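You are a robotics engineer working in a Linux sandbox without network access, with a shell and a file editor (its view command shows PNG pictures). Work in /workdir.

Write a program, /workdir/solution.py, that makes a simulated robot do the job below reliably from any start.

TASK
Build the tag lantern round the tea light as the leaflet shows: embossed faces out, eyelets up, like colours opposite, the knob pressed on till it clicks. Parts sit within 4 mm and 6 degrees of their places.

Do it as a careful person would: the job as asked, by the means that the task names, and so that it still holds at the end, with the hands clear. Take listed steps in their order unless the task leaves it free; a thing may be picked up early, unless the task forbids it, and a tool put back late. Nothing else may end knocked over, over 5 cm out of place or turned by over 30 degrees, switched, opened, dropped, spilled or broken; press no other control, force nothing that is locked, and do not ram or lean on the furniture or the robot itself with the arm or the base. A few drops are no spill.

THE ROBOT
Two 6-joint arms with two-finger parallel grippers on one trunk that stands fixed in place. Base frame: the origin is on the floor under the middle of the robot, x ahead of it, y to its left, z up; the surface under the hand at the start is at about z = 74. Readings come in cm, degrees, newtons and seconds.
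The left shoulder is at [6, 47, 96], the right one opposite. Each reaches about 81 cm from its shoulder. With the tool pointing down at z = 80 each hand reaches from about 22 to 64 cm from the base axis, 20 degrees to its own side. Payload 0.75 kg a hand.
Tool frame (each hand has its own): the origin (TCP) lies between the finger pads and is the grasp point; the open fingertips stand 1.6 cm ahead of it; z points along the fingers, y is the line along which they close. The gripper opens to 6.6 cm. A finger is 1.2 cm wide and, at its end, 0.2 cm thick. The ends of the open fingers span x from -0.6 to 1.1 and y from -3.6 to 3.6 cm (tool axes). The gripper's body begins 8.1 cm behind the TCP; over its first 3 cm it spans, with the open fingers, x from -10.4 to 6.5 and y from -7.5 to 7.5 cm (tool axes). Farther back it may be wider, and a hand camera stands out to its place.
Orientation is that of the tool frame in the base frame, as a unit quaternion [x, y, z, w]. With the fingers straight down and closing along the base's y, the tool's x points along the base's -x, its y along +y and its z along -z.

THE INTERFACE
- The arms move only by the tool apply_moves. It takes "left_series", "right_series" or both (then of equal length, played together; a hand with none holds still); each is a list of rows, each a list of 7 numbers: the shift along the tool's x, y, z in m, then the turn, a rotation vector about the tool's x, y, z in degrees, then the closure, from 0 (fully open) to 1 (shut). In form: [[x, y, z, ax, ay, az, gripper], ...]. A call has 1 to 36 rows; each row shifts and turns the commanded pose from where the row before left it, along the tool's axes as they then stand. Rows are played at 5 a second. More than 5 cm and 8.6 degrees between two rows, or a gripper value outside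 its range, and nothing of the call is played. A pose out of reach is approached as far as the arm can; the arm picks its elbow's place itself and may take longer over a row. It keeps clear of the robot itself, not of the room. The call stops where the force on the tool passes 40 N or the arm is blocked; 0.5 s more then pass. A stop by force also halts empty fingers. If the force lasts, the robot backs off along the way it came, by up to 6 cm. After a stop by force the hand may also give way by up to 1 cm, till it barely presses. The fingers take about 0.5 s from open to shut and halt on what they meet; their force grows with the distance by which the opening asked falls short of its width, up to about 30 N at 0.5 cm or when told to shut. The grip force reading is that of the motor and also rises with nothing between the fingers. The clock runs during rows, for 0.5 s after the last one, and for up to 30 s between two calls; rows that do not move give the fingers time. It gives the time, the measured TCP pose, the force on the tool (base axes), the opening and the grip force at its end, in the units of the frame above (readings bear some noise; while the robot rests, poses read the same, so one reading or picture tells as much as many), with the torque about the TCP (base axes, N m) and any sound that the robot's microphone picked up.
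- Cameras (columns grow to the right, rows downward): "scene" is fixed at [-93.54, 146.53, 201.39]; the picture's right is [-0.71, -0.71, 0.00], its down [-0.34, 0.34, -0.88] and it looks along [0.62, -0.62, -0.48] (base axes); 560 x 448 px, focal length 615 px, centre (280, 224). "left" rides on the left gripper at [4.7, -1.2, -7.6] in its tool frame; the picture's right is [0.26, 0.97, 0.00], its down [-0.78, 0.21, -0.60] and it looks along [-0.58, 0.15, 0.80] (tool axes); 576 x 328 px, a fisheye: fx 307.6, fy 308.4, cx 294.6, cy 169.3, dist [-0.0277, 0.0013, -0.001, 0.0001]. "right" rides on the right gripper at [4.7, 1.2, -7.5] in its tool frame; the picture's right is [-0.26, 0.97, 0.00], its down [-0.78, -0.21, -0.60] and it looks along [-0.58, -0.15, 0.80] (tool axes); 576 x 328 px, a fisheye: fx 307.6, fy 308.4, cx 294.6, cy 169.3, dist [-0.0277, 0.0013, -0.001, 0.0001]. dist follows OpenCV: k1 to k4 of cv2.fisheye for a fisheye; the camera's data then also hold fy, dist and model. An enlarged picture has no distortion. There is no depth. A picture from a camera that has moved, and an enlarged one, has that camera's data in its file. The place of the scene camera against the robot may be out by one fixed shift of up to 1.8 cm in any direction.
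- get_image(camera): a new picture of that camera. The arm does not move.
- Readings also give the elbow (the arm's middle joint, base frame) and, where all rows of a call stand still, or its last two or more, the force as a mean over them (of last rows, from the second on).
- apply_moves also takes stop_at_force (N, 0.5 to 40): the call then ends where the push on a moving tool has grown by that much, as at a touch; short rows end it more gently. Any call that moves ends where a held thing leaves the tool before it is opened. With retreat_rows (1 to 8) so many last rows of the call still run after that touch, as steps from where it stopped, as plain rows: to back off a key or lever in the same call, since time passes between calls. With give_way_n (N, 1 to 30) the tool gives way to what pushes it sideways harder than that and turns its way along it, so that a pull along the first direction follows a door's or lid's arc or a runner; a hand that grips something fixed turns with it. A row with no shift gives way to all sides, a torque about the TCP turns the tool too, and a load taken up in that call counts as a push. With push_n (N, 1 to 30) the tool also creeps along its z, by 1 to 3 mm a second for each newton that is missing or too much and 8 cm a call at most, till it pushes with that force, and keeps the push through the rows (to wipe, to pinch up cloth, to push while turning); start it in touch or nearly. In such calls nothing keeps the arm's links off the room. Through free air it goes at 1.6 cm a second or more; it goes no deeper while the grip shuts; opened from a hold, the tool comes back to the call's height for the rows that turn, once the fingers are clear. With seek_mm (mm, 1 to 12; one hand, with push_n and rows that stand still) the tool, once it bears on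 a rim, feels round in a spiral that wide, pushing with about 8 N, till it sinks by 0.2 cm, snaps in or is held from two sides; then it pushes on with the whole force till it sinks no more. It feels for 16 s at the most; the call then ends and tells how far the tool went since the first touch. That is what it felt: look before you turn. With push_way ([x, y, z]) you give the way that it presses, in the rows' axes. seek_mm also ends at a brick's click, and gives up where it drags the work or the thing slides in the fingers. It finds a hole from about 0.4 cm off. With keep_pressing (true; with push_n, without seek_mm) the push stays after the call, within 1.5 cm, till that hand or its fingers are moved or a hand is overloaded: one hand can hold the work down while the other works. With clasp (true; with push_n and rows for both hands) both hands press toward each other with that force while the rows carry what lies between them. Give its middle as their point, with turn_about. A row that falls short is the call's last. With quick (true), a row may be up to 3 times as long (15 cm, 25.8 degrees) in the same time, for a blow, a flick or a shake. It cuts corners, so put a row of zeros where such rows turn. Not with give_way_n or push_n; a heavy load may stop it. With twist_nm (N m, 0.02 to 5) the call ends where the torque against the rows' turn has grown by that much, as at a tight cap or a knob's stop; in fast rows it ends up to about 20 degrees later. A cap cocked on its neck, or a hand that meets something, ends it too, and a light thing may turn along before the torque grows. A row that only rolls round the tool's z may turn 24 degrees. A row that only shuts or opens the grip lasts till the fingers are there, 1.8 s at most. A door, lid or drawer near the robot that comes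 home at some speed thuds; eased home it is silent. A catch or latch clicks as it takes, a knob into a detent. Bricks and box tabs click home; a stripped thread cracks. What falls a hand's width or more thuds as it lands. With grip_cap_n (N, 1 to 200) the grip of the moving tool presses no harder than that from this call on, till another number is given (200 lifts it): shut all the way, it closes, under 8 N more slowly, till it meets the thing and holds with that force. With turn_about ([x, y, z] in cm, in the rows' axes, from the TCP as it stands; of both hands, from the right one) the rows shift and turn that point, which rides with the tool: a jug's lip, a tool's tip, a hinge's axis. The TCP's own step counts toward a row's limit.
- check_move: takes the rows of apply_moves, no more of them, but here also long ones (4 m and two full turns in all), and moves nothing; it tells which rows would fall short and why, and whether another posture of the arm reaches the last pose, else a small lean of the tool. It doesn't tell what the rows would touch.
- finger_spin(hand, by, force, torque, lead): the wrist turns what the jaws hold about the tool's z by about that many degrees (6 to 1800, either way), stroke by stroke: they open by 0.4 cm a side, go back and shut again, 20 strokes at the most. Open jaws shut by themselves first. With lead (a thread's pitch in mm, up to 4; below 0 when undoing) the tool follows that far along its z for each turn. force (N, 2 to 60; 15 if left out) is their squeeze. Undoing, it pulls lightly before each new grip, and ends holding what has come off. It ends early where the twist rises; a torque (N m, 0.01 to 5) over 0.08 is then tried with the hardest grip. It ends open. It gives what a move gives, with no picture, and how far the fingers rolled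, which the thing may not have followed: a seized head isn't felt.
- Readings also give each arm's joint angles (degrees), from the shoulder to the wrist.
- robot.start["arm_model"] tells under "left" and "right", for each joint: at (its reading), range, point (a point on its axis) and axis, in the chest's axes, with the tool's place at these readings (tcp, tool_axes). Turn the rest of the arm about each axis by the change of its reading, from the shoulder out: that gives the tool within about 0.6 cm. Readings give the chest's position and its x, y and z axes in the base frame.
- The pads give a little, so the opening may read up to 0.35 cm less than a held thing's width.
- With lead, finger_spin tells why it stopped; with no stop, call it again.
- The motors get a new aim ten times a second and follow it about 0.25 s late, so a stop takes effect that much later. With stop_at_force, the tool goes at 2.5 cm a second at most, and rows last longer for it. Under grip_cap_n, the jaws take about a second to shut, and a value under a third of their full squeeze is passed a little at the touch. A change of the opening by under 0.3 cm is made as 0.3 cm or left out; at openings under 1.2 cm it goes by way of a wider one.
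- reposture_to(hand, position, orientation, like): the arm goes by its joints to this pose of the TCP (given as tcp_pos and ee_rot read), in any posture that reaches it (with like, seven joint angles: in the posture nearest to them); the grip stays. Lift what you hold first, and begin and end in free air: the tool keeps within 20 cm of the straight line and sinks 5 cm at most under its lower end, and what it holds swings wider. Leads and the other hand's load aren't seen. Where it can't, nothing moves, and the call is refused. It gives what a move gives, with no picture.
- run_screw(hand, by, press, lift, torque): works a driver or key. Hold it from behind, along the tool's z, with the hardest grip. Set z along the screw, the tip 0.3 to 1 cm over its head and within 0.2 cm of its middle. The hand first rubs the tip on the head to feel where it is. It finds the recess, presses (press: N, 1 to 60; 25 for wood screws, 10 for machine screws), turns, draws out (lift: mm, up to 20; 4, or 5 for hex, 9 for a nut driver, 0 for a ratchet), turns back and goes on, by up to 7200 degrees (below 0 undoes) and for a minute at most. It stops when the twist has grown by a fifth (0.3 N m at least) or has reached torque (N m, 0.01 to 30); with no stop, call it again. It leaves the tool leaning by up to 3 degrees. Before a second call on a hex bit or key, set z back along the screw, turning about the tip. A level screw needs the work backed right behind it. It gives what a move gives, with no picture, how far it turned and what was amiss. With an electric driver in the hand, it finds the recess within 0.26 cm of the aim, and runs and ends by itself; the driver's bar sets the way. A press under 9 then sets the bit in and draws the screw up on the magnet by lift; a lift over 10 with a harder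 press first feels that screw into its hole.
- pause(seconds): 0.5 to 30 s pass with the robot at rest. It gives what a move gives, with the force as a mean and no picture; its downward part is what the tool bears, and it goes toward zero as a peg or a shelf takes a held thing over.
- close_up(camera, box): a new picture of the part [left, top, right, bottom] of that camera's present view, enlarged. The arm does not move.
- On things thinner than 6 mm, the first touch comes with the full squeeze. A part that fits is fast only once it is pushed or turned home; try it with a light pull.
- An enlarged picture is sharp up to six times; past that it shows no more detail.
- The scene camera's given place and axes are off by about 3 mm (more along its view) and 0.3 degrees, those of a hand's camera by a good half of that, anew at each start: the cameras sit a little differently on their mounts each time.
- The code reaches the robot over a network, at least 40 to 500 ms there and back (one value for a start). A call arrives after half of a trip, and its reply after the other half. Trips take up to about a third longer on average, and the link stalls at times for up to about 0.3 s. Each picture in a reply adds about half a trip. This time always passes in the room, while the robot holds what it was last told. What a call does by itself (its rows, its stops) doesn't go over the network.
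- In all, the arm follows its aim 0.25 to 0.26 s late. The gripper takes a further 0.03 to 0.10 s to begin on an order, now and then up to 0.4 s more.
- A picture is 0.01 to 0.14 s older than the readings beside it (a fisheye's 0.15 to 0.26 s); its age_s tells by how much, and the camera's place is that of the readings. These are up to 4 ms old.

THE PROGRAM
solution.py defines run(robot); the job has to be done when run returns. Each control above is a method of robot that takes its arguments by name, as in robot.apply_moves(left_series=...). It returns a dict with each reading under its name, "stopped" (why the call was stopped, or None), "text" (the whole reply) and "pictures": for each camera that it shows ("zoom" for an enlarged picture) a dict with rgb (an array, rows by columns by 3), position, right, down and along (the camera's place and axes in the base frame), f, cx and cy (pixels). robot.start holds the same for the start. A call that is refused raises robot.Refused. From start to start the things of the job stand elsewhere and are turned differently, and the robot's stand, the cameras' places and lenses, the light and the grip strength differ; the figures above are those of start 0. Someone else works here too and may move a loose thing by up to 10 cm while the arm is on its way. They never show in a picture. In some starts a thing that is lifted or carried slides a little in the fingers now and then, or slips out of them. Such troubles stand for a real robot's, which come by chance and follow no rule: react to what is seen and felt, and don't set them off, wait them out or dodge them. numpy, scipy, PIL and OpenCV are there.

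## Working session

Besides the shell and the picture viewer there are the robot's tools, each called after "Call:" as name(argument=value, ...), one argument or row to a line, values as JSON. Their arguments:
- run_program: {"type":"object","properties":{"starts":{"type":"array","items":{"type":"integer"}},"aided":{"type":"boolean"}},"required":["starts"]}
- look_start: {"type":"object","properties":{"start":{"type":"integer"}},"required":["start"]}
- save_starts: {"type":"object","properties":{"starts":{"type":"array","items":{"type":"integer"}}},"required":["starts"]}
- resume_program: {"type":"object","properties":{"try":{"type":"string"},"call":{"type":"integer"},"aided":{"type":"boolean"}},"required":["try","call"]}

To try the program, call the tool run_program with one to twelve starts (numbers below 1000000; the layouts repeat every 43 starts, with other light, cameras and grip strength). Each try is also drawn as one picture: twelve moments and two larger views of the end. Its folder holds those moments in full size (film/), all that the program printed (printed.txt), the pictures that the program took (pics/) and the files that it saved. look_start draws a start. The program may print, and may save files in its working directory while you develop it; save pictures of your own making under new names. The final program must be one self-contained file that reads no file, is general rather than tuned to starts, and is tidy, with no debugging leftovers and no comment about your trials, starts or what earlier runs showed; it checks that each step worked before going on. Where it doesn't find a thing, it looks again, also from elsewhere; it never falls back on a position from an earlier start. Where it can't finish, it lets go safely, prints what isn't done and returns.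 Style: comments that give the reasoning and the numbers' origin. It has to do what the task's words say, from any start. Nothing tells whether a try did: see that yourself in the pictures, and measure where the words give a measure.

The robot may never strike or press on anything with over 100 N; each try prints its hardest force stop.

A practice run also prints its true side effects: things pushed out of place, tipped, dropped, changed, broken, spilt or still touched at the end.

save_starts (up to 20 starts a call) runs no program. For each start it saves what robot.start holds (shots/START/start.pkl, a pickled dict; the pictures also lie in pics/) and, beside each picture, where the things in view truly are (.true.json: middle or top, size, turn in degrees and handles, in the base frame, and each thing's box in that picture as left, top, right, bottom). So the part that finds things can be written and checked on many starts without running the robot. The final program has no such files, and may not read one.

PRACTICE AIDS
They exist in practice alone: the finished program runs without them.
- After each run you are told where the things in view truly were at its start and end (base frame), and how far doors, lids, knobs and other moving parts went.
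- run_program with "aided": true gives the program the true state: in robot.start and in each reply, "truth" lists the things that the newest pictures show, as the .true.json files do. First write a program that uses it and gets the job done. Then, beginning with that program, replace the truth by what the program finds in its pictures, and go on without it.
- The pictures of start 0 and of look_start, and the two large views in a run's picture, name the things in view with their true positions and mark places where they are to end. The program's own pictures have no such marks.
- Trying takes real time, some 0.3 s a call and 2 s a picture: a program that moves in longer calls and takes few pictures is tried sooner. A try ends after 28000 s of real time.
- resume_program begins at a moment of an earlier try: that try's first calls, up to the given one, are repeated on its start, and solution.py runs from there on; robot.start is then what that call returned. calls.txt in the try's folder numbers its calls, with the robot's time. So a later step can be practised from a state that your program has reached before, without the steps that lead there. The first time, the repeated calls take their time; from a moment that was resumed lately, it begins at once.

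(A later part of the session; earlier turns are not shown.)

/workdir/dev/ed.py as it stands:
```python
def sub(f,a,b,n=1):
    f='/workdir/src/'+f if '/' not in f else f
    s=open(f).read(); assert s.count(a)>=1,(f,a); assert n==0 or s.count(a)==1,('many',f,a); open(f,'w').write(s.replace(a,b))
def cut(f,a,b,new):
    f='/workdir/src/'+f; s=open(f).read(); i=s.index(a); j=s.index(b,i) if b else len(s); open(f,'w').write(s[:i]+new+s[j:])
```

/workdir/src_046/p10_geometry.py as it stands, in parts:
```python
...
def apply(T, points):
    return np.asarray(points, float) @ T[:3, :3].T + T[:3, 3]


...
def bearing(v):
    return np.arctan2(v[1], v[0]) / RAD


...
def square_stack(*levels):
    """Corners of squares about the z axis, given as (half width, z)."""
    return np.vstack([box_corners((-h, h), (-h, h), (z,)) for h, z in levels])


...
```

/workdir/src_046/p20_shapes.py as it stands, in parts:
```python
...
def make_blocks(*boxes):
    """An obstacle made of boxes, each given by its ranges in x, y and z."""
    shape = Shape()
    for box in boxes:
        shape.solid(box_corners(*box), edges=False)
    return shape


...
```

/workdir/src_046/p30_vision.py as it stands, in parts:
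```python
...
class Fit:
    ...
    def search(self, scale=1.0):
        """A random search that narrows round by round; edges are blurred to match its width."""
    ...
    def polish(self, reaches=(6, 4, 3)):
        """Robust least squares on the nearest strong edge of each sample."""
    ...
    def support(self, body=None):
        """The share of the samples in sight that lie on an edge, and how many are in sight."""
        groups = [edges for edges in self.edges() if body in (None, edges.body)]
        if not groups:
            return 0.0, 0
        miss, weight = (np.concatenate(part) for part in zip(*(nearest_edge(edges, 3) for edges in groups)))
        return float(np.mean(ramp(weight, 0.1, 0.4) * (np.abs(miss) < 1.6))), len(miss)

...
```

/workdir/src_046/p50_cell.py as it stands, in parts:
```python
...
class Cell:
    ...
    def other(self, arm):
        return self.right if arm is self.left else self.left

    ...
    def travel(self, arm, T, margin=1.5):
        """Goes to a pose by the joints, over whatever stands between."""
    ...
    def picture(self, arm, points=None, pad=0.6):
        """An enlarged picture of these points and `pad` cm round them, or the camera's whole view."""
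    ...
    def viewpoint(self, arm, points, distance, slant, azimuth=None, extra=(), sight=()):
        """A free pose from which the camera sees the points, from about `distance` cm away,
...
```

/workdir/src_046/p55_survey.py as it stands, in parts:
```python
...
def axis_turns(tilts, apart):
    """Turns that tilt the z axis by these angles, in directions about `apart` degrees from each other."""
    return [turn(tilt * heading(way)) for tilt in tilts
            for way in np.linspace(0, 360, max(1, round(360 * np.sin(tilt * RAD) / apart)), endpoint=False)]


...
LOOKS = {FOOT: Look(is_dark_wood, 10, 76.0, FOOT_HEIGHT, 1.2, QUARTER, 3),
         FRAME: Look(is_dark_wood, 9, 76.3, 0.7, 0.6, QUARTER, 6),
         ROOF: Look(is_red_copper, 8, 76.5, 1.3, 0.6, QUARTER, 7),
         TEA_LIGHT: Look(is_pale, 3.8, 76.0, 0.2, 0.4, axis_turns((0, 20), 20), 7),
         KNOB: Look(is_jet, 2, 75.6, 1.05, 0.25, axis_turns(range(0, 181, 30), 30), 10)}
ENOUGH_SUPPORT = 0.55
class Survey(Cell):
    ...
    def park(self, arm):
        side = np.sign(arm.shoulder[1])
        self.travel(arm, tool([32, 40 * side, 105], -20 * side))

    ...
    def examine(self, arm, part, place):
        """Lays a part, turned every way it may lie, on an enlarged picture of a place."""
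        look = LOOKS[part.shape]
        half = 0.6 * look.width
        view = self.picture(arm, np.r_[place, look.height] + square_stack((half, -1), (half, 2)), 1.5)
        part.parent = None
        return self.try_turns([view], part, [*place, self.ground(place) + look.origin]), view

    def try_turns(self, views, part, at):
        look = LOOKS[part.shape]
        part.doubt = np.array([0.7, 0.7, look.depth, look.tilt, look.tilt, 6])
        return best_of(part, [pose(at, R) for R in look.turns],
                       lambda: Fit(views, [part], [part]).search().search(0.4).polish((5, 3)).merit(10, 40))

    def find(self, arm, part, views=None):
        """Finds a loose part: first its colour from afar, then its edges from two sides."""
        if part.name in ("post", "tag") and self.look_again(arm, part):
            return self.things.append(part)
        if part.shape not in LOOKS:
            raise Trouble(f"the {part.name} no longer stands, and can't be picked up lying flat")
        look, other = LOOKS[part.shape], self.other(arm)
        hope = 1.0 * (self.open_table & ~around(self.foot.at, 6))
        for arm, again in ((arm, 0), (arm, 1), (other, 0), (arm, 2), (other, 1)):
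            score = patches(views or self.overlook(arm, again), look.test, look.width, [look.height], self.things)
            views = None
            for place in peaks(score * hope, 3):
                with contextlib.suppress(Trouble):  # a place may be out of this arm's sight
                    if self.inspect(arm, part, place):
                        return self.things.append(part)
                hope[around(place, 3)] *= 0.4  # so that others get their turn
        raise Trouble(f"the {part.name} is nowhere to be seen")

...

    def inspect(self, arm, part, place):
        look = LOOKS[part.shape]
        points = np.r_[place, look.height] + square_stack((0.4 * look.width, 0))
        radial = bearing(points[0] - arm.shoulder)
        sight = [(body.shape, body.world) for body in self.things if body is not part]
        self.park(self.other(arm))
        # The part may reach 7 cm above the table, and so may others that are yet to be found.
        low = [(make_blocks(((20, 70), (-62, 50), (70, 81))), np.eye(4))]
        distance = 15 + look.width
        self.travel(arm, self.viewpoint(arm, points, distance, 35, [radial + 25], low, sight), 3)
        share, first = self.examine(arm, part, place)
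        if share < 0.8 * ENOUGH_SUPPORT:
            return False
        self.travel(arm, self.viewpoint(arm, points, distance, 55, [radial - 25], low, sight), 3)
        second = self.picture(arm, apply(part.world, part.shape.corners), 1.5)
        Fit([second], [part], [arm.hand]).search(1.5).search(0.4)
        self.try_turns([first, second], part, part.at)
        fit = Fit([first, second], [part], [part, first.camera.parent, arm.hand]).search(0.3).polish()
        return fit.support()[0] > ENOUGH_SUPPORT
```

```bash
cd /workdir/dev && python - <<'E'
from ed import *
f='p55_survey.py'
sub(f,"axis_turns((0, 20), 20), 7)","axis_turns((0, 15, 30), 20), 7)")
sub(f,"""            views = None
            for place""","""            views = None
            hope.flat[(score * (hope > 0)).argmax()] = 1  # the likeliest place gets a look in every round
            for place""")
cut(f,"    def inspect(self, arm, part, place):",None,'''    def inspect(self, arm, part, place):
        """Whether a part lies at a place: what looks like it from one side must also do so from a second.
        Where these two don't agree, it looks from two other sides."""
        look = LOOKS[part.shape]
        points = np.r_[place, look.height] + square_stack((0.4 * look.width, 0))
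        radial = bearing(points[0] - arm.shoulder)
        sight = [(body.shape, body.world) for body in self.things if body is not part]
        self.park(self.other(arm))
        # The part may reach 7 cm above the table, and so may others that are yet to be found.
        low = [(make_blocks(((20, 70), (-62, 50), (70, 81))), np.eye(4))]
        distance = 15 + look.width
        for swing in (25, -35):
            self.travel(arm, self.viewpoint(arm, points, distance, 35, [radial + swing], low, sight), 3)
            share, first = self.examine(arm, part, place)
            if share < 0.8 * ENOUGH_SUPPORT:
                return False
            self.travel(arm, self.viewpoint(arm, points, distance, 55, [radial - swing], low, sight), 3)
            second = self.picture(arm, apply(part.world, part.shape.corners), 1.5)
            # One picture tells a tilt poorly, and the second is lined up by it; so a poor fit is made again.
            for enough in (0.7, ENOUGH_SUPPORT):
                Fit([second], [part], [arm.hand]).search(1.5).search(0.4)
                self.try_turns([first, second], part, part.at)
                fit = Fit([first, second], [part], [part, first.camera.parent, arm.hand]).search(0.3).polish()
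                if fit.support()[0] > enough:
                    return True
        return False
''')
E
python -c "import dev" && rm -f log.txt moves.txt; cd ..; grep -h "inspect True" runs/04[56]_*/log.txt | awk '{print $8, $6}' | sort | awk '{a[$1]=a[$1]" "$2} END{for(k in a) print k, a[k]}'; cat src/p60_job.py
```

```text
]  0.72 0.77 0.77 0.77 0.78 0.8 0.8 0.81 0.81 0.82 0.82 0.82 0.83 0.83 0.83 0.84 0.84 0.85 0.85 0.86 0.86 0.86 0.86 0.86 0.86 0.86 0.86 0.86 0.87 0.87 0.87 0.87 0.87 0.87 0.88 0.88 0.88 0.88 0.88 0.89 0.89 0.9 0.9 0.9 0.9 0.9 0.9 0.9 0.9 0.91 0.91 0.91 0.91 0.91 0.92 0.92 0.92 0.92 0.92 0.92 0.92 0.92 0.92 0.92 0.92 0.92 0.92 0.92 0.92 0.93 0.93 0.93 0.93 0.93 0.94 0.94 0.94 0.94 0.94 0.95 0.95 0.95 0.96 0.96 0.96 0.97 0.97 0.97 0.97 0.97 0.97 0.97 0.97 0.98 0.99


# ======================================================================================
# Grips and seats. A grip is the tool's pose in the part's frame.
# ======================================================================================

def tips(at, toward, lean, roll=0.0):
    """The tool's pose with the middle between the fingers' ends at a point."""
    return tool(at, toward, lean, roll) @ pose([-np.mean(FINGER_END[0]), 0, -FINGER_END[2]])


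def low_tips(at, toward, lean):
    """The same with the fingers' lower corners at that point's height."""
    return tips(at + np.ptp(FINGER_END[0]) / 2 * np.sin(lean * RAD) * UP, toward, lean)


def foot_grips():
    """One finger in the recess, the other against a side or, if need be, a corner."""
    for side, lean, way in itertools.product(range(0, 360, 45), (0, 15, 30, 40), (90, -90)):
        outside = 5.0 if side % 90 == 0 else 7.0
        middle = heading(side) * (outside + 1.9) / 2 - (RECESS_DEPTH - 0.05) * UP
        yield (lean / 40) ** 2 + (side % 90 > 0), low_tips(middle, side + way, lean), outside - 1.9


def tea_light_grips():
    for toward, lean in itertools.product(range(0, 360, 20), (0, 15, 30, 45)):
        yield abs(lean - 15) / 40, low_tips(1.05 * UP, toward, lean), 3.8


def post_grips():
    """The more the hand leans, the lower it must grip for its camera to see the post's lower end."""
    for toward, (lean, height) in itertools.product(range(0, 360, 90), ((10, 8.5), (20, 6.2), (30, 4.7), (40, 3.7))):
        yield abs(lean - 20) / 40, tool(height * UP, toward, lean), 1.6


def tag_grips():
    """By the faces, near the top, so that the fingers end between the posts."""
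    for toward, lean, roll in itertools.product((90, -90), (0, 10, 20, 30), (0, 180)):
        if lean or not roll:
            yield lean / 30, tips((TAG_HEIGHT - 2.3) * UP + heading(toward) * lean / 40, toward, lean, roll), 0.2


def frame_grips():
    """Across one of the four bars."""
    for side, lean, way in itertools.product(range(0, 360, 90), (0, 15, 30, 40), (90, -90)):
        middle = 3.35 * heading(side) + heading(side + way) * lean / 60 + 0.25 * UP
        yield abs(lean - 15) / 50, low_tips(middle, side + way, lean), 2.3


def roof_grips():
    """By the cupola."""
    for toward, lean in itertools.product(range(0, 360, 90), (0, 10, 20, 30, 40)):
        yield lean / 50, low_tips(2.2 * UP, toward, lean), 2.85


def knob_grips(leans=(0, 10, 20, 30)):
    """Across the ball, square to its axis; the fingers end 0.5 cm past its middle."""
    for toward, lean in itertools.product(range(0, 360, 30), leans):
        yield abs(wrap(lean, 180)) / 30, tips(0.2 * UP, toward, lean) @ pose([0, 0, 0.5]), 2.0


def resting(shape, R, spot):
    """The pose of a shape that is turned by R and lies on the ground with its middle over a spot."""
    middle, corners = R @ (shape.low + shape.high) / 2, shape.corners @ R.T
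    return pose(spot - np.r_[middle[:2], corners[:, 2].min()], R)


def any_lean(grips, leans):
    """Grips at any of these leans, all at the same cost."""
    return lambda: ((0, *rest) for _, *rest in grips(leans))


# For laying a part down anew: its grips, and the tilts at which it may be let go, with their costs.
TURNING = {KNOB: (any_lean(knob_grips, range(-170, 181, 10)), {0: 0, 10: 0.5, 90: 5, 100: 5.5}),
           POST: (post_grips, {0: 0}), TEA_LIGHT: (tea_light_grips, {0: 0}),
           FRAME: (frame_grips, {0: 0}), ROOF: (roof_grips, {0: 0})}


def entering(seat, low, height, inset=0.0, tilt=0.0):
    """A part's pose on the way to its seat. Its point `low` is `height` above its place and drawn
    `inset` toward the middle, and the part is tilted so that this point goes in first."""
    outward = np.sign(low) * [1, 1, 0]
    return seat @ pose(low - inset * outward + height * UP, turn(np.cross(UP, outward) * tilt)) @ pose(-low)


def splayed(post, tag):
    """Poses of a post that leans away from a tag by all of its play, which is about 2.3 degrees."""
    away = bearing(post[:3, 3] - tag[:3, 3])
    return [pose(post[:3, 3], turn(2.3 * heading(away + 90 + aside)) @ post[:3, :3]) for aside in (-25, 0, 25)]


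def spun(T, step):
    return [T @ upright((0, 0, 0), yaw) for yaw in range(0, 360, step)]


def in_view(arm, points):
    local = apply(inverse(arm.camera.world), points)
    pixels = project(arm.lens, local)
    return points[(local[:, 2] > 1) & ((pixels > 6) & (pixels < HAND_PICTURE - 6)).all(1)]


def outline(*bodies):
    return np.vstack([apply(body.world, body.shape.dots) for body in bodies])


def open_for(width):
    """Fingers that come at a part leave it 0.9 cm on either side."""
    return round(min(width + 1.8, 6.5), 1)


def stand_off(part, grip, opening):
    """How far behind a grip the open fingers are well clear of the part, though 1 cm out."""
    for back in (6, 8, 10):
        if gap_between(make_hand(opening), grip @ pose([0, 0, -back]), part.shape, np.eye(4)) > 1.6:
            return back
    return 11


# ======================================================================================
# Handling: taking a part, measuring it over its seat, letting go.
# ======================================================================================

class Hands(Survey):
    def __init__(self, robot):
        super().__init__(robot)
        self.built, self.seats = [self.foot], {}
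        self.worker = self.right  # the arm that last reached for something

    @property
    def landmarks(self):
        """What gives the lantern's place best: tags mirror their surroundings, and hide the tea light."""
        return [body for body in self.built if body.shape in (FOOT, POST, FRAME, ROOF)]

    def free_arms(self, usual):
        """The arms that may go on with a part: the one that holds it, or else both, the usual one first."""
        return [self.worker] if self.worker.held else [usual, self.other(usual)]

    def plan(self, arm, part, grips, seats, rise, without=()):
        """The grip, its width and the seat that suit best, or None. `seats` gives (cost, pose)
        pairs for a grip, and the part must come from `rise` above its seat."""
        obstacles = self.obstacles(arm, [part, *without])

        def options():
            for cost, grip, width in [(0, inverse(arm.pads.T @ part.T), arm.reading("opening"))] if arm.held else grips:
                T, opening, shut = part.world @ grip, open_for(width), round(width, 1)
                taking = [] if arm.held else [(T, opening), (shifted(T, 4 * UP), shut),
                                              (T @ pose([0, 0, -stand_off(part, grip, opening)]), opening)]
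                if taking and (T[2, 2] > -0.3 or not self.choose(arm, [(0, taking, True)], obstacles)):
                    continue
                for more, seat in seats(grip):
                    T, loose = seat @ grip, round(min(width + 1.2, 6.5), 1)
                    if T[2, 2] < -0.3:
                        leaving = [(T, loose), (T @ pose([0, 0, -5]), loose), (shifted(T, rise * UP), shut)]
                        yield cost + more, taking + leaving, grip, width, seat

        return self.choose(arm, options(), obstacles)

    def take(self, arm, part, grip, width):
        """Comes at a part along the fingers, looking twice on the way, and shuts them on it."""
        self.worker = arm
        arm.grip(open_for(width))
        far = stand_off(part, grip, open_for(width))
        # A tag hardly shows edge-on, so the first look at it is from before its face.
        aside = 4.0 * part.world[:3, 0] * (part.name == "tag")
        self.travel(arm, shifted(part.world @ grip @ pose([0, 0, -far]), aside))
        on_board = part.parent is not None and part.parent.name == "board"
        views, free = [], [part, part.parent] if on_board else [part]
        part.doubt = np.array([0.05, 0.05, 0.02, 0.7, 0.7, 1.5] if on_board else [0.3, 0.3, 0.15, 2, 2, 3])
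        for way, enough in (((far, far - 3.5), 0.35), ((0,), 0.2)):
            for view in views:  # so short a move is read to about 0.5 mm, which joins the views
                view.camera.parent.attach(arm.hand)
                view.camera.parent.doubt = np.array([0.05, 0.05, 0.05, 0.2, 0.2, 0.2])
            views.append(self.picture(arm, in_view(arm, outline(part)), 1.2))
            fit = Fit(views, [part], free + [view.camera.parent for view in views])
            fit.run() if len(views) == 1 else fit.search(0.3).polish()
            if Fit(views[-1:], [part], free).support()[0] < enough:
                raise Lost(part)
            arm.correct(arm.hand.T)
            arm.line(*[part.world @ grip @ pose([0, 0, -back]) for back in way])
        arm.settle(part.world @ grip, 0.1)
        if not width - 0.5 < arm.grip(0) < width + 0.35:
            raise Lost(part)
        arm.hold(part, grip)

    def lift(self, arm):
        """Straight up, until the part is clear of its holder, in which it may rub."""
        part, obstacles = arm.held, self.obstacles(arm)
        clear = (up for up in range(3, 14) if self.room([(part.shape, shifted(part.world, up * UP))], obstacles) > 0.5)
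        arm.line(shifted(arm.pose(), next(clear, 4) * UP), step=0.8, free=False)
        arm.line(shifted(arm.pose(), UP))

    def let_go(self, arm):
        arm.release()
        arm.grip(min(arm.reading("opening") + 1.3, 6.5))
        arm.line(arm.pose() @ pose([0, 0, -5]), step=1.0)

    def back_off(self, arm):
        """Out of whatever the hand was doing: upward with what it holds, else back along the open fingers."""
        if not arm.held:
            arm.grip(min(arm.reading("opening") + 1.5, 6.5))
        for _ in range(5):
            T = shifted(arm.pose(), 3 * UP) if arm.held else arm.pose() @ pose([0, 0, -4])
            if self.room(arm.bodies(), self.obstacles(arm)) > 2 or arm.posture(T) is None:
                return
            arm.line(T, step=0.8, free=False)

    def spare_spots(self, arm, part, radius, shun):
        """Free places to lay a part down, flat for 4 cm round, near it and at the arm's easiest reach.
        A hand needs 13 cm to work round the lantern, and round whatever else is to be shunned."""
        disc = Shape().solid(round_stack((radius + 1, 0.3), (radius + 1, 3), sides=12), edges=False)
        obstacles, spots = self.obstacles(arm, [part]), []
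        for x, y in itertools.product(np.arange(self.table_front + radius + 4, 60, 3), range(-47, 44, 3)):
            heights = {self.ground(point) for point in circle(min(radius + 1, 4), 0, (x, y), 8)}
            spot = np.array([x, y, max(heights)])
            if len(heights) == 1 and self.room([(disc, pose(spot))], obstacles, 0.1) > 0.1:
                crowding = sum(max(0, 13 + radius + 4 * (body is self.foot) - np.linalg.norm((spot - body.at)[:2]))
                               for body in (self.foot, *shun))
                reach = abs(np.linalg.norm((spot - arm.shoulder)[:2]) - 42)
                spots.append((np.linalg.norm(spot - part.at) / 3 + reach + 3 * crowding, spot))
        return [spot for _, spot in sorted(spots, key=lambda rated: rated[0])[:8]]

    def lay_anew(self, user, part, shun=()):
        """Lays a part where and how the arm that is to use it takes it more easily: upright if it will
        stand so, else lying with its lower end away from the shoulder, since a hand leans best that way."""
        if part.name == "tag":
            return self.regrip_tag(user, part)
        grips, tilts = TURNING[part.shape]
        if part.shape is KNOB and not self.worker.held:  # it is round, so any grip whose closing line is level will do
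            part.T = pose(part.at, turn([0, 0, bearing(part.T[:3, 2])]) @ turn([0, tilt_of(part.T), 0]))
        size = part.shape.high - part.shape.low
        spots = {tilt: self.spare_spots(user, part, np.linalg.norm(size if tilt else size[:2]) / 2, shun)
                 for tilt in tilts}

        def seats(grip):
            level = turn([0, 0, 90 - bearing(grip[:3, 1])])
            for (tilt, cost), yaw, way in itertools.product(tilts.items(), range(0, 360, 30), (1, -1)):
                R = turn([0, 0, yaw]) @ turn([0, way * tilt, 0]) @ level
                for rank, spot in enumerate(spots[tilt] if tilt or way > 0 else []):
                    astray = abs(wrap(bearing(-R[:, 2]) - bearing(spot - user.shoulder))) * (tilt > 45)
                    yield cost + astray / 20 + rank / 20, resting(part.shape, R, spot)

        for arm in self.free_arms(user):
            plan = self.plan(arm, part, grips(), seats, 3)
            if plan:
                break
        else:
            raise Trouble(f"no grip on the {part.name} is free and within reach")
        grip, width, seat = plan
        self.park(self.other(arm))
        if not arm.held:
            self.take(arm, part, grip, width)
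            self.lift(arm)
        self.set_down(arm, seat)
        self.let_go(arm)
        if tilt_of(seat) < 1:
            part.T = upright([*part.at[:2], seat[2, 3]], yaw_of(part.T))
        elif not self.inspect(arm, part, part.middle[:2]):
            raise Lost(part)

    def regrip_tag(self, arm, tag):
        """A tag won't stand alone. If the grip on it is awkward it is set on its edge, where it leans on
        the loosened fingers while they turn upright along it, and shut again."""
        if not arm.held:
            raise Trouble("no grip on the tag is free and within reach")
        old = inverse(arm.pads.T @ tag.T)
        new = min((grip for cost, grip, _ in tag_grips() if cost == 0), key=lambda grip: np.linalg.norm(grip - old))
        seats = [(rank / 20, upright(spot, yaw)) for rank, spot in enumerate(self.spare_spots(arm, tag, 4, []))
                 for yaw in range(0, 360, 20)]
        plans = [(cost, [(shifted(seat @ grip, up * UP), 1.2) for grip in (old, new) for up in (0, 3)], seat)
                 for cost, seat in seats]
        seat, = self.choose(arm, plans, self.obstacles(arm)) or [None]
        if seat is None:
            raise Trouble("there is no place to take the tag anew")
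        self.park(self.other(arm))
        self.set_down(arm, seat)
        arm.release()
        arm.grip(0.7)
        arm.line(seat @ new, step=0.4)
        if arm.grip(0) < 0.05:
            raise Lost(tag)
        arm.hold(tag, new)
        arm.line(shifted(arm.pose(), 3 * UP))

    def set_down(self, arm, seat):
        """Brings the held part to rest on the ground; the last 2.5 mm are the arm's doubt of its height."""
        self.travel(arm, arm.carrying(shifted(seat, 3 * UP)))
        arm.line(arm.carrying(shifted(seat, 0.4 * UP)), step=0.6)
        arm.line(arm.carrying(shifted(seat, -0.25 * UP)), step=0.25, free=False)

    def put_down(self, arm):
        """Sets a held part down just as it is held, on a free spot if there's a way to one."""
        part = arm.held
        if part is None:
            return
        for spot in self.spare_spots(arm, part, np.linalg.norm(part.shape.high - part.shape.low) / 2, []):
            with contextlib.suppress(Trouble):
                if arm.held:
                    self.set_down(arm, resting(part.shape, part.world[:3, :3], spot))
                break
        self.let_go(arm)

    def pictures(self, arm, focus):
        """Two enlarged pictures: the focus with what surrounds it, and the focus alone."""
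        wide = outline(*self.built, *[arm.held for arm in (self.left, self.right) if arm.held])
        wide = np.vstack([focus, wide[np.linalg.norm(wide - focus.mean(0), axis=1) < 9]])
        return [self.picture(arm, points) for points in (in_view(arm, wide), in_view(arm, focus)) if len(points) > 1]

    def watch(self, arm, focus, slant, azimuths, stations):
        """Sends the other hand to look at the focus, out of the way of this one's `stations`.
        From 20 cm, some 8 cm show between its fingers; the roof is wider."""
        other = self.other(arm)
        extra = [body for T in stations for body in arm.bodies(arm.reach(T))]
        sight = [(body.shape, body.world) for body in self.things if body is not self.foot] + arm.bodies()[:2]
        distance = 24 if arm.held.shape is ROOF else 20
        self.travel(other, self.viewpoint(other, focus, distance, slant, azimuths, extra, sight))

    def side_views(self, other, focus):
        """Pictures by the watching hand, laid on the lantern, which a touch may have shifted a little."""
        views, foot = self.pictures(other, focus), self.foot
        foot.doubt = np.array([0.3, 0.3, 0, 0, 0, 1.2])
        free = [foot, other.hand] + [body for body in (self.frame, self.roof) if body in self.built]
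        start, tries = [body.T for body in free], []
        for scale in (1.3, 3, 0.7, 5):
            Fit(views, self.landmarks, free[:2]).search(scale).run()
            tries.append((Fit(views, self.landmarks, free).polish().support()[0], [body.T for body in free]))
            put(free, start)
            if tries[-1][0] > 0.8:
                break
        share, poses = max(tries, key=lambda tried: tried[0])
        if share < 0.45:
            raise Lost(foot)
        put(free, poses)
        other.correct(other.hand.T)
        return views

    def measure(self, arm, base, focus, pushed=False):
        """Finds the held part against the `base` that is to take it, in the pictures of both hands.

        Posts stand all but straight, unless the part may have `pushed` them aside."""
        held, other, loose = arm.held, self.other(arm), [body for body in base if body is not self.foot]
        put(self.seats, self.seats.values())
        side, own = self.side_views(other, focus), self.pictures(arm, focus)
        views, both = own + side, self.landmarks + [held]
        start = arm.hand.T, arm.pads.T
        for scale in (1, 3):  # the wider search is for a part that has slid in the fingers
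            arm.hand.T, arm.pads.T = start
            Fit(own, [held], [arm.pads]).search(scale).search(0.3).polish()
            Fit(views, both, [arm.hand]).search(1.6).search(0.4)
            Fit(views, [held], [arm.pads]).search(0.7 * scale).polish()
            for body in loose:
                if pushed or body.shape is not POST:
                    seat = self.seats[body]
                    starts = [seat] + (splayed(seat, inverse(self.foot.world) @ held.world) if pushed else [])
                    best_of(body, starts, lambda: Fit(views, [body], [body]).search(2).search(1).polish().support()[0])
            fit = Fit(views, both, [arm.pads, arm.hand, other.hand] + loose).polish((6, 4, 3, 3))
            if fit.support(held)[0] > 0.45:
                arm.correct(arm.hand.T)
                return fit
        arm.hand.T, arm.pads.T = start
        raise Lost(held)

    def find_in_hand(self, arm):
        """The held part has swung in the fingers. The other hand looks at it from the side, and
        every pivot about the line on which they close is tried."""
        part, other = arm.held, self.other(arm)
        middle = np.array([0.3, 0, 0.8])  # of the pads
        pivots = [pose(middle, turn([0, angle, 0])) @ pose(-middle) for angle in range(-60, 61, 10)]
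        points = np.vstack([apply(arm.pose() @ pivot @ part.T, part.shape.dots) for pivot in pivots[3:10:3]])[::5]
        sight = [(body.shape, body.world) for body in self.things if body is not part]
        azimuths = bearing(arm.pose()[:3, 1]) + np.array([20, -20, 160, -160])
        self.travel(other, self.viewpoint(other, points, 26, 65, azimuths, sight=sight))
        views = [self.picture(hand, in_view(hand, points), 1.5) for hand in (arm, other)]
        start = other.hand.T

        def attempt():
            merit = Fit(views, [part], [arm.pads, other.hand]).search(2.5).run().merit(20, 80)
            other.hand.T = start
            return merit

        best_of(arm.pads, pivots, attempt)

    def line_up(self, arm, goal, points, within):
        """Hovers 3 mm over a pose of the held part; tells whether a dip of the shoulder alone would now
        bring its `points` there `within` so many cm along its x and y. Elbow and wrist stick and then
        jump by 1 or 2 mm: it takes some tries, and while the part goes in they had better rest."""
        grip, middle = arm.pads.T @ arm.held.T, points.mean(0)
        z, point = apply(goal, middle)[2], apply(grip, middle)
        aim = arm.dipped(arm.reach(arm.carrying(goal)), point, z + 0.3)
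        rested = False
        for attempt in range(24):
            joints = arm.joints()
            miss = apply(inverse(goal) @ arm.pose(arm.dipped(joints, point, z)) @ grip, points) - points
            high_enough = 0.1 < apply(arm.pose(), point)[2] - z < 0.6
            good = high_enough and (np.abs(miss[:, :2]) < np.add(within, 0.003 * attempt)).all()
            if good and rested:
                return True
            rested = good
            arm.follow([joints if good else np.r_[aim[0], joints[1], aim[2:]] if high_enough else aim])
        return False

    def dip(self, arm, depth):
        """Lowers the held part by the shoulder alone."""
        point = (arm.pads.T @ arm.held.T)[:3, 3]
        joints, z = arm.joints(), arm.held.at[2]
        arm.follow([arm.dipped(joints, point, z - depth * part) for part in (0.25, 0.5, 0.75, 1)], free=False)
```

```bash
cd /workdir && for d in runs/04[0-6]_start*; do s=${d##*start}; echo $((s%43)); done | sort -n | uniq -c | awk '{printf "%s:%s ",$2,$1}'; echo; cp dev/full.py solution.py; cat src/p70_build.py
```

```text
0:2 1:2 2:4 3:3 4:1 5:2 6:2 7:2 8:2 9:1 10:2 11:4 12:1 13:2 14:2 15:3 16:1 18:2 19:1 20:1 21:3 22:1 24:2 25:1 28:3 29:2 31:1 


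# ======================================================================================
# Building the lantern.
# ======================================================================================

# How a part goes in. `low` are its points that enter first and `depth` is how far they go below the
# rim; it counts as in once it is within `slack` of that. The other hand watches at `slant` from the
# vertical. Afterwards the part has `play` (cm and degrees, as a body's doubt) in its seat.
Joint = collections.namedtuple("Joint", "grips low depth slack slant play")
TAG_JOINT = Joint(tag_grips, box_corners((0,), (-2.7, 2.7), (0,)), POST_LENGTH - SOCKET_DEPTH, 0.45, 55,
                  (0.04, 0.06, 0.02, 0.4, 0.3, 0.5))
JOINTS = {
    TEA_LIGHT: Joint(tea_light_grips, circle(1.9, 0, sides=4), RECESS_DEPTH, 0.33, 60, (0.05, 0.05, 0.02, 0.3, 0.3, 0)),
    POST: Joint(post_grips, square(0.8, 0), SOCKET_DEPTH, 0.7, 58, (0.02, 0.02, 0.02, 0.5, 0.5, 0.7)),
    PINK_TAG: TAG_JOINT,
    TEAL_TAG: TAG_JOINT,
    FRAME: Joint(frame_grips, np.array(CORNERS), PIN_LENGTH, 0.35, 70, (0.15, 0.15, 0.03, 0.3, 0.3, 1.0)),
    ROOF: Joint(roof_grips, square(2.1, -SPIGOT_DEPTH), SPIGOT_DEPTH, 0.4, 70, (0.15, 0.15, 0.03, 0.3, 0.3, 1.5)),
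    KNOB: Joint(knob_grips, np.array([[0, 0, -1.1]]), PIN_LENGTH, 0.4, 75, (0.03, 0.03, 0.1, 0.5, 0.5, 0)),
}

# These go in by one corner: drawn in, it finds the hole even when 2 mm off, and pushed to the wall
# it guides the rest. Waypoints are (that corner's height over the rim, inset, tilt).
FUNNELS = {
    TEA_LIGHT: [(0.3, 0.15, 10), (-0.18, 0.15, 10), (-0.2, -0.1, 10), (-0.45, -0.1, 2), (-0.7, 0, 0)],
    POST: [(0.3, 0.25, 8), (-0.25, 0.25, 8), (-0.3, -0.1, 8), (-0.6, -0.12, 5), (-1.1, -0.12, 1), (-1.9, -0.1, 0)],
    ROOF: [(0.3, 0.25, 4), (-0.2, 0.25, 4), (-0.25, -0.1, 4), (-0.6, -0.1, 1), (-1.25, 0, 0)],
}


def clear_height(part):
    """How far over its seat a part is 1.1 cm clear of the rim, or for a tag, of the posts' pins."""
    return JOINTS[part.shape].depth + 1.1 + PIN_LENGTH * (part.name == "tag")


class Builder(Hands):
    def build(self):
        self.survey()
        self.bring_foot_near()
        self.set_tea_light()
        self.set_posts()
        self.set_tags()
        self.set_frame()
        self.set_roof()
        self.set_knob()

    def undone(self):
        needed = collections.Counter({"tea light": 1, "post": 4, "tag": 4, "frame": 1, "roof": 1, "knob": 1})
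        missing = needed - collections.Counter(part.name for part in self.built)
        return [f"{name} ({count} to go)" for name, count in missing.items()] + ["the knob's click"]

    def clear_hands(self):
        """Parks both hands; what one still holds is first laid down on a free spot."""
        for arm in sorted((self.right, self.left), key=lambda arm: arm.held is None):
            for step in (self.put_down, self.park):
                try:
                    step(arm)
                except Trouble as trouble:
                    print(f"Clearing the {arm.side} hand: {trouble}.")

    def building_place(self, without=()):
        """Where both arms reach every side of the lantern: near the table's front, a little to the
        right, since the right arm must stand upright over the tags. The way there must be free."""
        foot = self.foot
        others = [body for body in self.things if body not in (foot, *without)]
        front = max(35.0, self.table_front + 6)
        places = [foot.T] + [upright((front + dx, y, foot.at[2]), yaw_of(foot.T) + wrap(yaw - yaw_of(foot.T), 90))
                             for dx, y, yaw in itertools.product((0, 2, 4, 7, 10), range(-8, 5), (-5, 10, 25))]

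        def cost(T):
            x = max(T[0, 3], front)
            return (((x - front) / 2.5) ** 2 + ((T[1, 3] + 6 + 0.4 * (x - 35)) / 3) ** 2
                    + (wrap(yaw_of(T) - 10, 90) / 15) ** 2 - 0.7 * (T is foot.T))

        return next((T for T in sorted(places, key=cost) if self.foot_can_slide(T, others)), foot.T)

    def foot_can_slide(self, goal, others):
        """Whether the foot passes these things with 1 cm to spare, or as much as it has now."""
        others = [(body.shape, body.world) for body in others]
        need = min(1.0, self.room([(FOOT, self.foot.T)], others, -9) - 0.1)
        way = [between(self.foot.T, goal, part) for part in np.linspace(1, 0.1, 10)]
        return all(self.room([(FOOT, T)], others, need) >= need for T in way)

    def clear_site(self):
        """Lays aside the loose parts that keep the foot more than 1.5 cm from its best place."""
        loose = {self.roof: self.right, self.tea_light: self.left, self.frame: self.left}
        best = self.building_place(loose)

        def is_aside(part):
            return not self.worker.held and self.foot_can_slide(best, [part])

        for part, arm in loose.items():
            if np.linalg.norm(difference(self.building_place(), best)[:2]) > 1.5 and not is_aside(part):
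                if self.knob not in self.things:  # nothing may be laid on it
                    with contextlib.suppress(Trouble):
                        self.find(self.right, self.knob)
                self.keep_trying(arm, part, lambda: is_aside(part) or self.lay_anew(arm, part, [Body(best)]))

    def bring_foot_near(self):
        foot = self.foot
        for _ in range(5):
            self.clear_site()
            goal = self.building_place()
            if goal is foot.T:
                return
            seats = [(4 * (1 - part), between(foot.T, goal, part)) for part in (1, 0.5)]
            for arm in (self.right, self.left):
                plan = self.plan(arm, foot, foot_grips(), lambda _: seats, 4)
                if plan:
                    break
            else:
                return
            grip, width, seat = plan
            self.park(self.other(arm))
            try:
                self.take(arm, foot, grip, width)
                arm.line(seat @ grip, step=1.0, free=False)
                self.let_go(arm)
            except Trouble as trouble:
                print(f"foot: {trouble}; looking again")
                arm.release()
                self.back_off(arm)
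            self.find_lantern(arm)

    def find_lantern(self, arm):
        """Looks where the foot now stands, with all that is built on it; it always lies flat on the table."""
        foot, look = self.foot, LOOKS[FOOT]
        believed = foot.T = upright([*foot.at[:2], TABLE_Z + FOOT_HEIGHT], yaw_of(foot.T))
        foot.doubt = np.array([1.0, 1.0, 0, 0, 0, 6])
        height = outline(*self.built)[:, 2].max() - foot.at[2]
        round_about = [(make_blocks(((-13, 13), (-13, 13), (-3, height))), believed)]
        for swing in (0, 30, -30):
            azimuth = bearing(foot.at - arm.shoulder) + swing
            self.travel(arm, self.viewpoint(arm, outline(foot), 27 + height / 2, 42, [azimuth], round_about))
            overview = self.overview(arm)
            score = patches([overview], look.test, look.width, [look.height])
            for place in [foot.at[:2]] + peaks(score * around(foot.at, 16), 2):
                view, hand = self.picture(arm, outline(*self.built) + [*(place - foot.at[:2]), 0], 3), arm.hand.T
                starts = [upright([*place, believed[2, 3]], yaw_of(believed) + yaw) for yaw in range(-30, 46, 15)]
                best_of(foot, starts, lambda: Fit([view], self.landmarks, [foot]).search(1.3).run().support()[0])
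                if Fit([view], self.landmarks, [foot, arm.hand]).run().merit(20, 60) > ENOUGH_SUPPORT:
                    foot.T = foot.T @ upright((0, 0, 0), -90 * round(wrap(yaw_of(foot.T) - yaw_of(believed)) / 90))
                    return
                foot.T, arm.hand.T = believed, hand
        raise Lost(foot)

    def set_tea_light(self):
        self.fit(self.left, self.tea_light, self.foot, spun(pose(-RECESS_DEPTH * UP), 20), [self.foot])

    def set_posts(self):
        """The far sockets come first, so that no post stands in the hand's way."""
        shoulder = self.left.shoulder
        sockets = sorted(CORNERS, key=lambda corner: -np.linalg.norm(apply(self.foot.T, corner) - shoulder))
        for corner in sockets:
            seats = spun(pose(corner - SOCKET_DEPTH * UP), 90)
            # Posts that were stood aside go first. One that is far off may suit only a nearer socket.
            spare = sorted((post for post in self.posts if post not in self.built),
                           key=lambda post: (post.parent is not None, post.at[1]))
            post = next((post for post in spare if self.plan_fitting(self.left, post, self.foot, seats)), spare[0])
            self.fit(self.left, post, self.foot, seats, [self.foot])

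    def set_tags(self):
        """Pink first, as in the leaflet. The second of a colour goes opposite the first."""
        sides = [0, 90, 180, 270]
        for kind in (PINK_TAG, TEAL_TAG):
            allowed = sides
            pair = [tag for tag in self.tags if tag.shape is kind]
            for tag in sorted(pair, key=lambda tag: -np.linalg.norm(tag.at - self.right.shoulder)):
                if tag not in self.built:
                    seats = [upright(PITCH * heading(side), side) for side in allowed]
                    self.fit(self.right, tag, self.foot, seats, self.posts)
                side = round(yaw_of(tag.T) / 90) % 4 * 90
                sides, allowed = [other for other in sides if other != side], [(side + 180) % 360]

    def set_frame(self):
        self.fit(self.left, self.frame, self.foot, spun(pose((POST_LENGTH - SOCKET_DEPTH) * UP), 90), self.posts)

    def set_roof(self):
        self.fit(self.right, self.roof, self.frame, spun(pose(FRAME_HEIGHT * UP), 90), [self.frame])

    def set_knob(self):
        self.forget(self.knob)  # with the tags gone, it shows better which end has the hole
        self.fit(self.right, self.knob, self.roof, spun(pose((CUPOLA_TOP + 1.1) * UP), 30), [self.roof])
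        for _ in range(5):
            if self.link.clicked:
                return
            try:
                self.press_knob(self.right)
            except Trouble as trouble:
                print(f"knob: {trouble}; trying again")
                self.back_off(self.right)
        if not self.link.clicked:
            raise Trouble("the knob is on its pin but has not clicked")

    def press_knob(self, arm):
        """With the shut fingertips, since between them it would slide at about the 15 N that it needs.
        The push grows by some 1.5 N a step, until the click or well short of the robot's 40 N limit."""
        knob, top = self.knob, apply(self.knob.world, 1.1 * UP)
        toward = min(range(-180, 180, 30), key=lambda way: abs(wrap(way - bearing(top - arm.shoulder))))
        self.park(self.other(arm))
        self.travel(arm, tips(top + 3.5 * UP, toward, 0))
        arm.grip(0)
        for height in (1.0, 0.4):
            fit = Fit(self.pictures(arm, outline(knob)), self.landmarks + [knob], [arm.hand]).search(2).run()
            if fit.support(self.roof)[0] < 0.4:
                raise Lost(self.roof)
            arm.correct(arm.hand.T)
            arm.line(tips(top + height * UP, toward, 0))
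        arm.settle(tips(top + 0.4 * UP, toward, 0), 0.12)
        arm.line(tips(top - 0.2 * UP, toward, 0), step=0.3, free=False)
        joints = arm.joints()
        for depth in np.arange(0.8, 6.5, 0.3):
            stopped = arm.bear_down(joints, depth)["stopped"]
            slid = np.linalg.norm(difference(arm.pose(), arm.pose(joints))[:2]) > 0.5
            if self.link.clicked or stopped or slid or arm.reading("contact_force")[2] > 33:
                break
        arm.bear_down(arm.joints(), 0)
        arm.line(shifted(arm.pose(), 4 * UP), step=0.8, free=False)

    def fit(self, arm, part, parent, seats, base):
        """Brings a part to one of its `seats`, which are given in the frame of the `parent`."""
        self.keep_trying(arm, part, lambda: self.place(arm, part, parent, seats, base))

    def keep_trying(self, arm, part, step):
        """Repeats a step with a part, which lies on this arm's side, until it tells that it has worked."""
        trouble, self.stale = None, []
        for _ in range(12):
            try:
                if trouble:
                    self.recover(part, trouble)
                trouble = None
                if part not in self.things:
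                    self.find(arm, part)
                if step():
                    return
            except Trouble as new:
                print(f"{part.name}: {new}; trying again")
                trouble = new
        raise Trouble(f"the {part.name} could not be put in its place")

    def place(self, usual, part, parent, seats, base):
        """One go at it, from wherever the part is, and by the other arm if the usual one can't;
        tells whether the part then sits in its seat."""
        joint, self.link.clicked = JOINTS[part.shape], False
        arms = self.free_arms(usual)
        for arm in arms:
            plan = self.plan_fitting(arm, part, parent, seats)
            if plan:
                break
        else:
            self.make_way(arms[0], part, parent, seats)
            return False
        grip, width, chosen = plan
        seat = Body(inverse(parent.world) @ chosen, parent=parent)
        self.park(self.other(arm))
        if not arm.held:
            self.take(arm, part, grip, width)
            self.lift(arm)
        self.insert(arm, joint, seat, [body for body in base if np.linalg.norm((body.at - seat.at)[:2]) < 5])
        self.let_go(arm)
        part.attach(parent)
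        if not (self.link.clicked or self.confirm(arm, part, seat)):
            return False
        part.T, part.doubt, self.seats[part] = seat.T, np.array(joint.play, float), seat.T
        self.built.append(part)
        return True

    def plan_fitting(self, arm, part, parent, seats, without=()):
        offers = [(0, parent.world @ seat) for seat in seats]
        return self.plan(arm, part, JOINTS[part.shape].grips(), lambda _: offers, clear_height(part) + 1.6, without)

    def make_way(self, arm, part, parent, seats):
        """No grip suits both ends of the way. If spare posts are in the hand's way they are stood
        aside, so that the leaflet's order is kept; else the part itself is laid anew."""
        spare = [post for post in self.posts if post in self.things and post not in self.built + [part]]
        for count in range(1, 0 if arm.held else 4):
            for posts in itertools.combinations(spare, count):
                if self.plan_fitting(arm, part, parent, seats, posts):
                    return self.lay_anew(self.left, posts[0], [part] + [post for post in spare if post is not posts[0]])
        self.lay_anew(arm, part)

    def recover(self, part, trouble):
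        """Backs off, lays down what is held in vain, and looks for whatever was lost."""
        lost, arm = trouble.part if isinstance(trouble, Lost) else None, self.worker
        if isinstance(trouble, Slipped):
            self.link.call("pause", seconds=3)  # it may still roll
        self.stale.append(self.last_look)
        self.park(self.other(arm))
        self.back_off(arm)
        if arm.held is not part:
            self.put_down(arm)
        if lost is self.foot:
            self.park(arm)
            self.find_lantern(self.other(arm))
        elif lost in self.posts and lost in self.built:
            self.park(arm)
            self.right_post(self.other(arm), lost)
        elif lost and lost is arm.held:
            self.find_in_hand(arm)
        elif lost in self.things:
            self.forget(lost)
            self.find(arm, lost)

    def check_post(self, post, views):
        """A tag that is drawn out may drag a post up by 1 cm, where it leans by some 8 degrees and sticks."""
        if Fit(views, [post], [post]).support()[0] > 0.6:
            return
        seat, play = self.seats[post], post.doubt
        post.doubt = np.array([0.05, 0.05, 0.4, 1.5, 1.5, 1])
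        starts = [pose(seat[:3, 3] + 0.8 * UP, turn(5 * heading(way)) @ seat[:3, :3]) for way in range(0, 360, 45)]
        share = best_of(post, starts, lambda: Fit(views, [post], [post]).search().polish().merit(50, 100))
        post.doubt = play
        if share > 0.6 and post.T[2, 3] > seat[2, 3] + 0.4:
            raise Lost(post, "sticks aslant in its socket")
        post.T = seat

    def right_post(self, arm, post):
        """The shut fingertips stroke it upright, so that it drops back; they stop 1.5 mm short of where it belongs."""
        seat, leaning = self.foot.world @ self.seats[post], POST_LENGTH * post.world[:3, 2] * [1, 1, 0]
        strokes = []
        for toward, lean in itertools.product(range(0, 360, 30), (0, 15, 30)):
            end = tips(apply(seat, (POST_LENGTH - 0.6) * UP), toward, lean)
            while gap_between(make_hand(0), end, POST, seat) < 0.15:
                end = shifted(end, 0.05 * heading(bearing(leaning)))
            start = shifted(end, leaning + 2 * unit(leaning))
            strokes.append((lean / 30, [(start, 0), (end, 0)], start, end))
        stroke, opening = self.choose(arm, strokes, self.obstacles(arm, [post])), arm.reading("opening")
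        if stroke is None:
            raise Trouble("the leaning post is out of reach")
        arm.grip(0)
        self.travel(arm, stroke[0])
        arm.line(*stroke[::-1], step=0.3, free=False)
        post.T = self.seats[post]
        self.park(arm)
        arm.grip(opening)

    def aim(self, seat, base):
        """The seat's pose; posts lean a little in their sockets, and what goes on them must follow their tops."""
        posts = [post for post in base if post.shape is POST]
        if not posts:
            return seat.world
        tops = np.array([apply(post.T, POST_LENGTH * UP)[:2] for post in posts]) @ [1, 1j]
        sockets = np.array([PITCH * np.sign(post.T[:2, 3]) for post in posts]) @ [1, 1j]
        shift, yaw = tops.mean() - sockets.mean(), np.angle(np.vdot(sockets - sockets.mean(), tops - tops.mean()))
        R = turn([0, 0, yaw / RAD]) @ seat.T[:3, :3]
        return self.foot.world @ pose(seat.T[:3, 3] + [shift.real, shift.imag, 0], R)

    def insert(self, arm, joint, seat, base):
        """Measures the held part over its seat and puts it in; after a miss it lifts it and measures anew."""
        part = arm.held
        focus = self.focus(part, seat, joint)
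        clear = clear_height(part)

        def station(height):
            return arm.carrying(self.aim(seat, base) @ pose(height * UP))

        self.travel(arm, station(clear + 1.3))
        arm.line(station(clear))
        # The watching hand must see what the other can't: a tag's face and edge, the knob along the closing line.
        azimuths = {"tag": yaw_of(seat.world) + np.array([45, 135, -45, -135]),
                    "knob": bearing(station(0)[:3, 1]) + np.array([0, 180])}.get(part.name)
        stations = [station(height) for height in (0, joint.depth, clear + 3)]
        self.watch(arm, focus, joint.slant, azimuths, stations)
        for misses in range(8):
            if azimuths is None and misses in (2, 4, 6):  # a view measures poorly along its own line, so try another
                with contextlib.suppress(Trouble):
                    last = bearing(seat.at - self.other(arm).camera.at)
                    self.watch(arm, focus, joint.slant, [last - 35, last + 35], stations)
            views = self.measure(arm, base, focus).views
            for body in base:
                if body.shape is POST:
                    self.check_post(body, views)
            try:
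                if self.enter(arm, joint, seat, base, focus, misses):
                    return
            except Slipped:
                return  # it may have dropped right in; the pictures will tell
            arm.line(shifted(arm.pose(), (clear - 0.5 - self.height(part, seat)) * UP), step=0.4, free=False)
        raise Trouble(f"the {part.name} won't go in")

    def height(self, part, seat):
        return part.at[2] - seat.at[2]

    def enter(self, arm, joint, seat, base, focus, misses):
        """One try at the last centimetres; tells whether the part went down into its seat."""
        if arm.held.shape in FUNNELS:
            return self.ease_in(arm, joint, seat, base, focus, misses)
        return (self.slide_in if arm.held.name == "tag" else self.lower_on)(arm, joint, seat, base, focus)

    def ease_in(self, arm, joint, seat, base, focus, misses):
        """The corner toward the shoulder goes in first: that tilt brings the wrist nearer. The joints'
        friction may swallow the push to the wall, so that grows by 0.7 mm with each miss."""
        part, more = arm.held, 0.07 * min(misses, 3)
        low = min(joint.low.round(6), key=lambda point: np.linalg.norm(apply(seat.world, point) - arm.shoulder))

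        def stations():
            return [arm.carrying(entering(seat.world, low, joint.depth + over, inset - more * (inset < 0), tilt))
                    for over, inset, tilt in FUNNELS[part.shape]]

        arm.line(stations()[0])
        self.measure(arm, base, focus)
        arm.settle(stations()[0], 0.05, point=apply(arm.pads.T @ part.T, low))
        arm.line(*stations()[1:], step=0.25, free=False)
        return self.height(part, seat) < joint.slack

    def pass_rim(self, arm, joint, seat, base, focus, within, depth):
        """Lines the part up over the rim, measures it again from there, and dips it `depth` deep."""
        def rim():
            return self.aim(seat, base) @ pose(joint.depth * UP)

        arm.line(arm.carrying(shifted(rim(), max(0.4, self.height(arm.held, seat) - joint.depth - 0.5) * UP)))
        arm.line(arm.carrying(shifted(rim(), 0.3 * UP)), free=False)
        self.measure(arm, base, focus)
        if not self.line_up(arm, rim(), joint.low, within):
            return False
        self.dip(arm, self.height(arm.held, seat) - joint.depth + depth)
        short = self.height(arm.held, seat) - joint.depth + depth
        if depth / 2 < short < depth - 0.15:
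            self.dip(arm, short + 0.3)  # 3 mm more, or 2 N: it follows if only the shoulder's friction held it back
        return joint.depth - self.height(arm.held, seat) > depth / 2

    def slide_in(self, arm, joint, seat, base, focus):
        """A tag has 0.6 mm to spare across its grooves and 1 mm along, and is checked twice on its way.
        With a corner on a post it would swing in the fingers, which shows right after the dip. Beside a
        groove it can still go down by splaying the posts, and would wedge 1 cm over the foot; 7 cm in,
        such posts stand 5 mm too far apart at the top, and still have play in their sockets."""
        tag = arm.held

        def runs_true():
            self.measure(arm, base, focus, pushed=True)
            tops = np.array([apply(inverse(tag.world) @ post.world, (POST_LENGTH - 1) * UP)[:2] for post in base])
            return tilt_of(tag.world) < 4 and np.abs(tops[:, 0]).max() < 0.22 and np.ptp(tops[:, 1]) < 2 * PITCH + 0.31

        if not (self.pass_rim(arm, joint, seat, base, focus, (0.035, 0.08), 0.8) and runs_true()):
            return False
        heights = joint.depth - np.array([1.6, 2.4, 3.3, 4.4, 5.6, 7])
        arm.creep(*[arm.carrying(seat.world @ pose(height * UP)) for height in heights])
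        if not runs_true():
            return False
        arm.line(arm.carrying(seat.world @ pose(0.1 * UP)), step=0.4, free=False)
        return self.height(tag, seat) < joint.slack + 0.2

    def lower_on(self, arm, joint, seat, base, focus):
        """The pins' cones find the frame's holes from 2.5 mm off, the knob's from 1.3 mm. A part that
        comes to rest on a tip is nudged a few times, too lightly to shift the lantern."""
        part = arm.held
        self.pass_rim(arm, joint, seat, base, focus, (0.05, 0.05), 0.5)
        for _ in range(5):
            if self.height(part, seat) < joint.depth - 0.25:
                arm.line(arm.carrying(self.aim(seat, base) @ pose(-0.15 * UP)), step=0.25, free=False)
                break
            arm.line(arm.carrying(self.aim(seat, base) @ pose((joint.depth - 0.4) * UP)), free=False)
        return self.height(part, seat) < joint.slack or self.link.clicked

    def focus(self, part, seat, joint):
        """Points round the rim that the part must pass."""
        rim = joint.low[0, 2] + joint.depth
        halves = {"tag": (0.8, 3.9), "frame": (3.9, 3.9), "roof": (4.0, 4.0), "tea light": (2.2, 2.2)}
        x, y = (np.linspace(-half, half, int(half) + 2) for half in halves.get(part.name, (1.4, 1.4)))
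        return apply(seat.world, box_corners(x, y, (rim + 0.05, rim + 2.2)))

    def confirm(self, arm, part, seat):
        """Whether the part, let go, sits in its seat: that explains the pictures as well as any pose
        near by, or else the best pose is within 3 mm and 4 degrees of it."""
        other, points, shares = self.other(arm), outline(part), []
        views = self.side_views(other, points) + self.pictures(arm, points)
        Fit(views, self.landmarks, [arm.hand]).run()
        for T, doubt in ((seat.T, JOINTS[part.shape].play), (part.T, (0.25, 0.25, 0.25, 2.5, 2.5, 2.5))):
            part.T, part.doubt = T, np.array(doubt, float)
            Fit(views, [part], [part]).run()
            shares.append(Fit(views, self.landmarks + [part], [part, arm.hand, other.hand]).polish().support(part)[0])
        if max(shares) < 0.35:
            raise Lost(part)
        # Of a tag in its grooves only the top shows well, and that but to 6 mm. One that has
        # missed a groove is 9 mm aside (half a post and half a tag), or wedged 1 cm too high.
        is_tag = part.name == "tag"
        top = pose(TAG_HEIGHT * UP * is_tag)
        miss = inverse(seat.world @ top) @ part.world @ top
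        miss[2, 3] = max(miss[2, 3], 0)  # it can't have sunk into its seat
        askew = max(tilt_of(miss) * (not is_tag), abs(yaw_of(miss)) * (part.shape not in (TEA_LIGHT, KNOB)))
        near = np.linalg.norm(miss[:3, 3]) < 0.3 + 0.35 * is_tag and askew < 4
        return near or shares[0] > max(0.6, 0.95 * shares[1])
```

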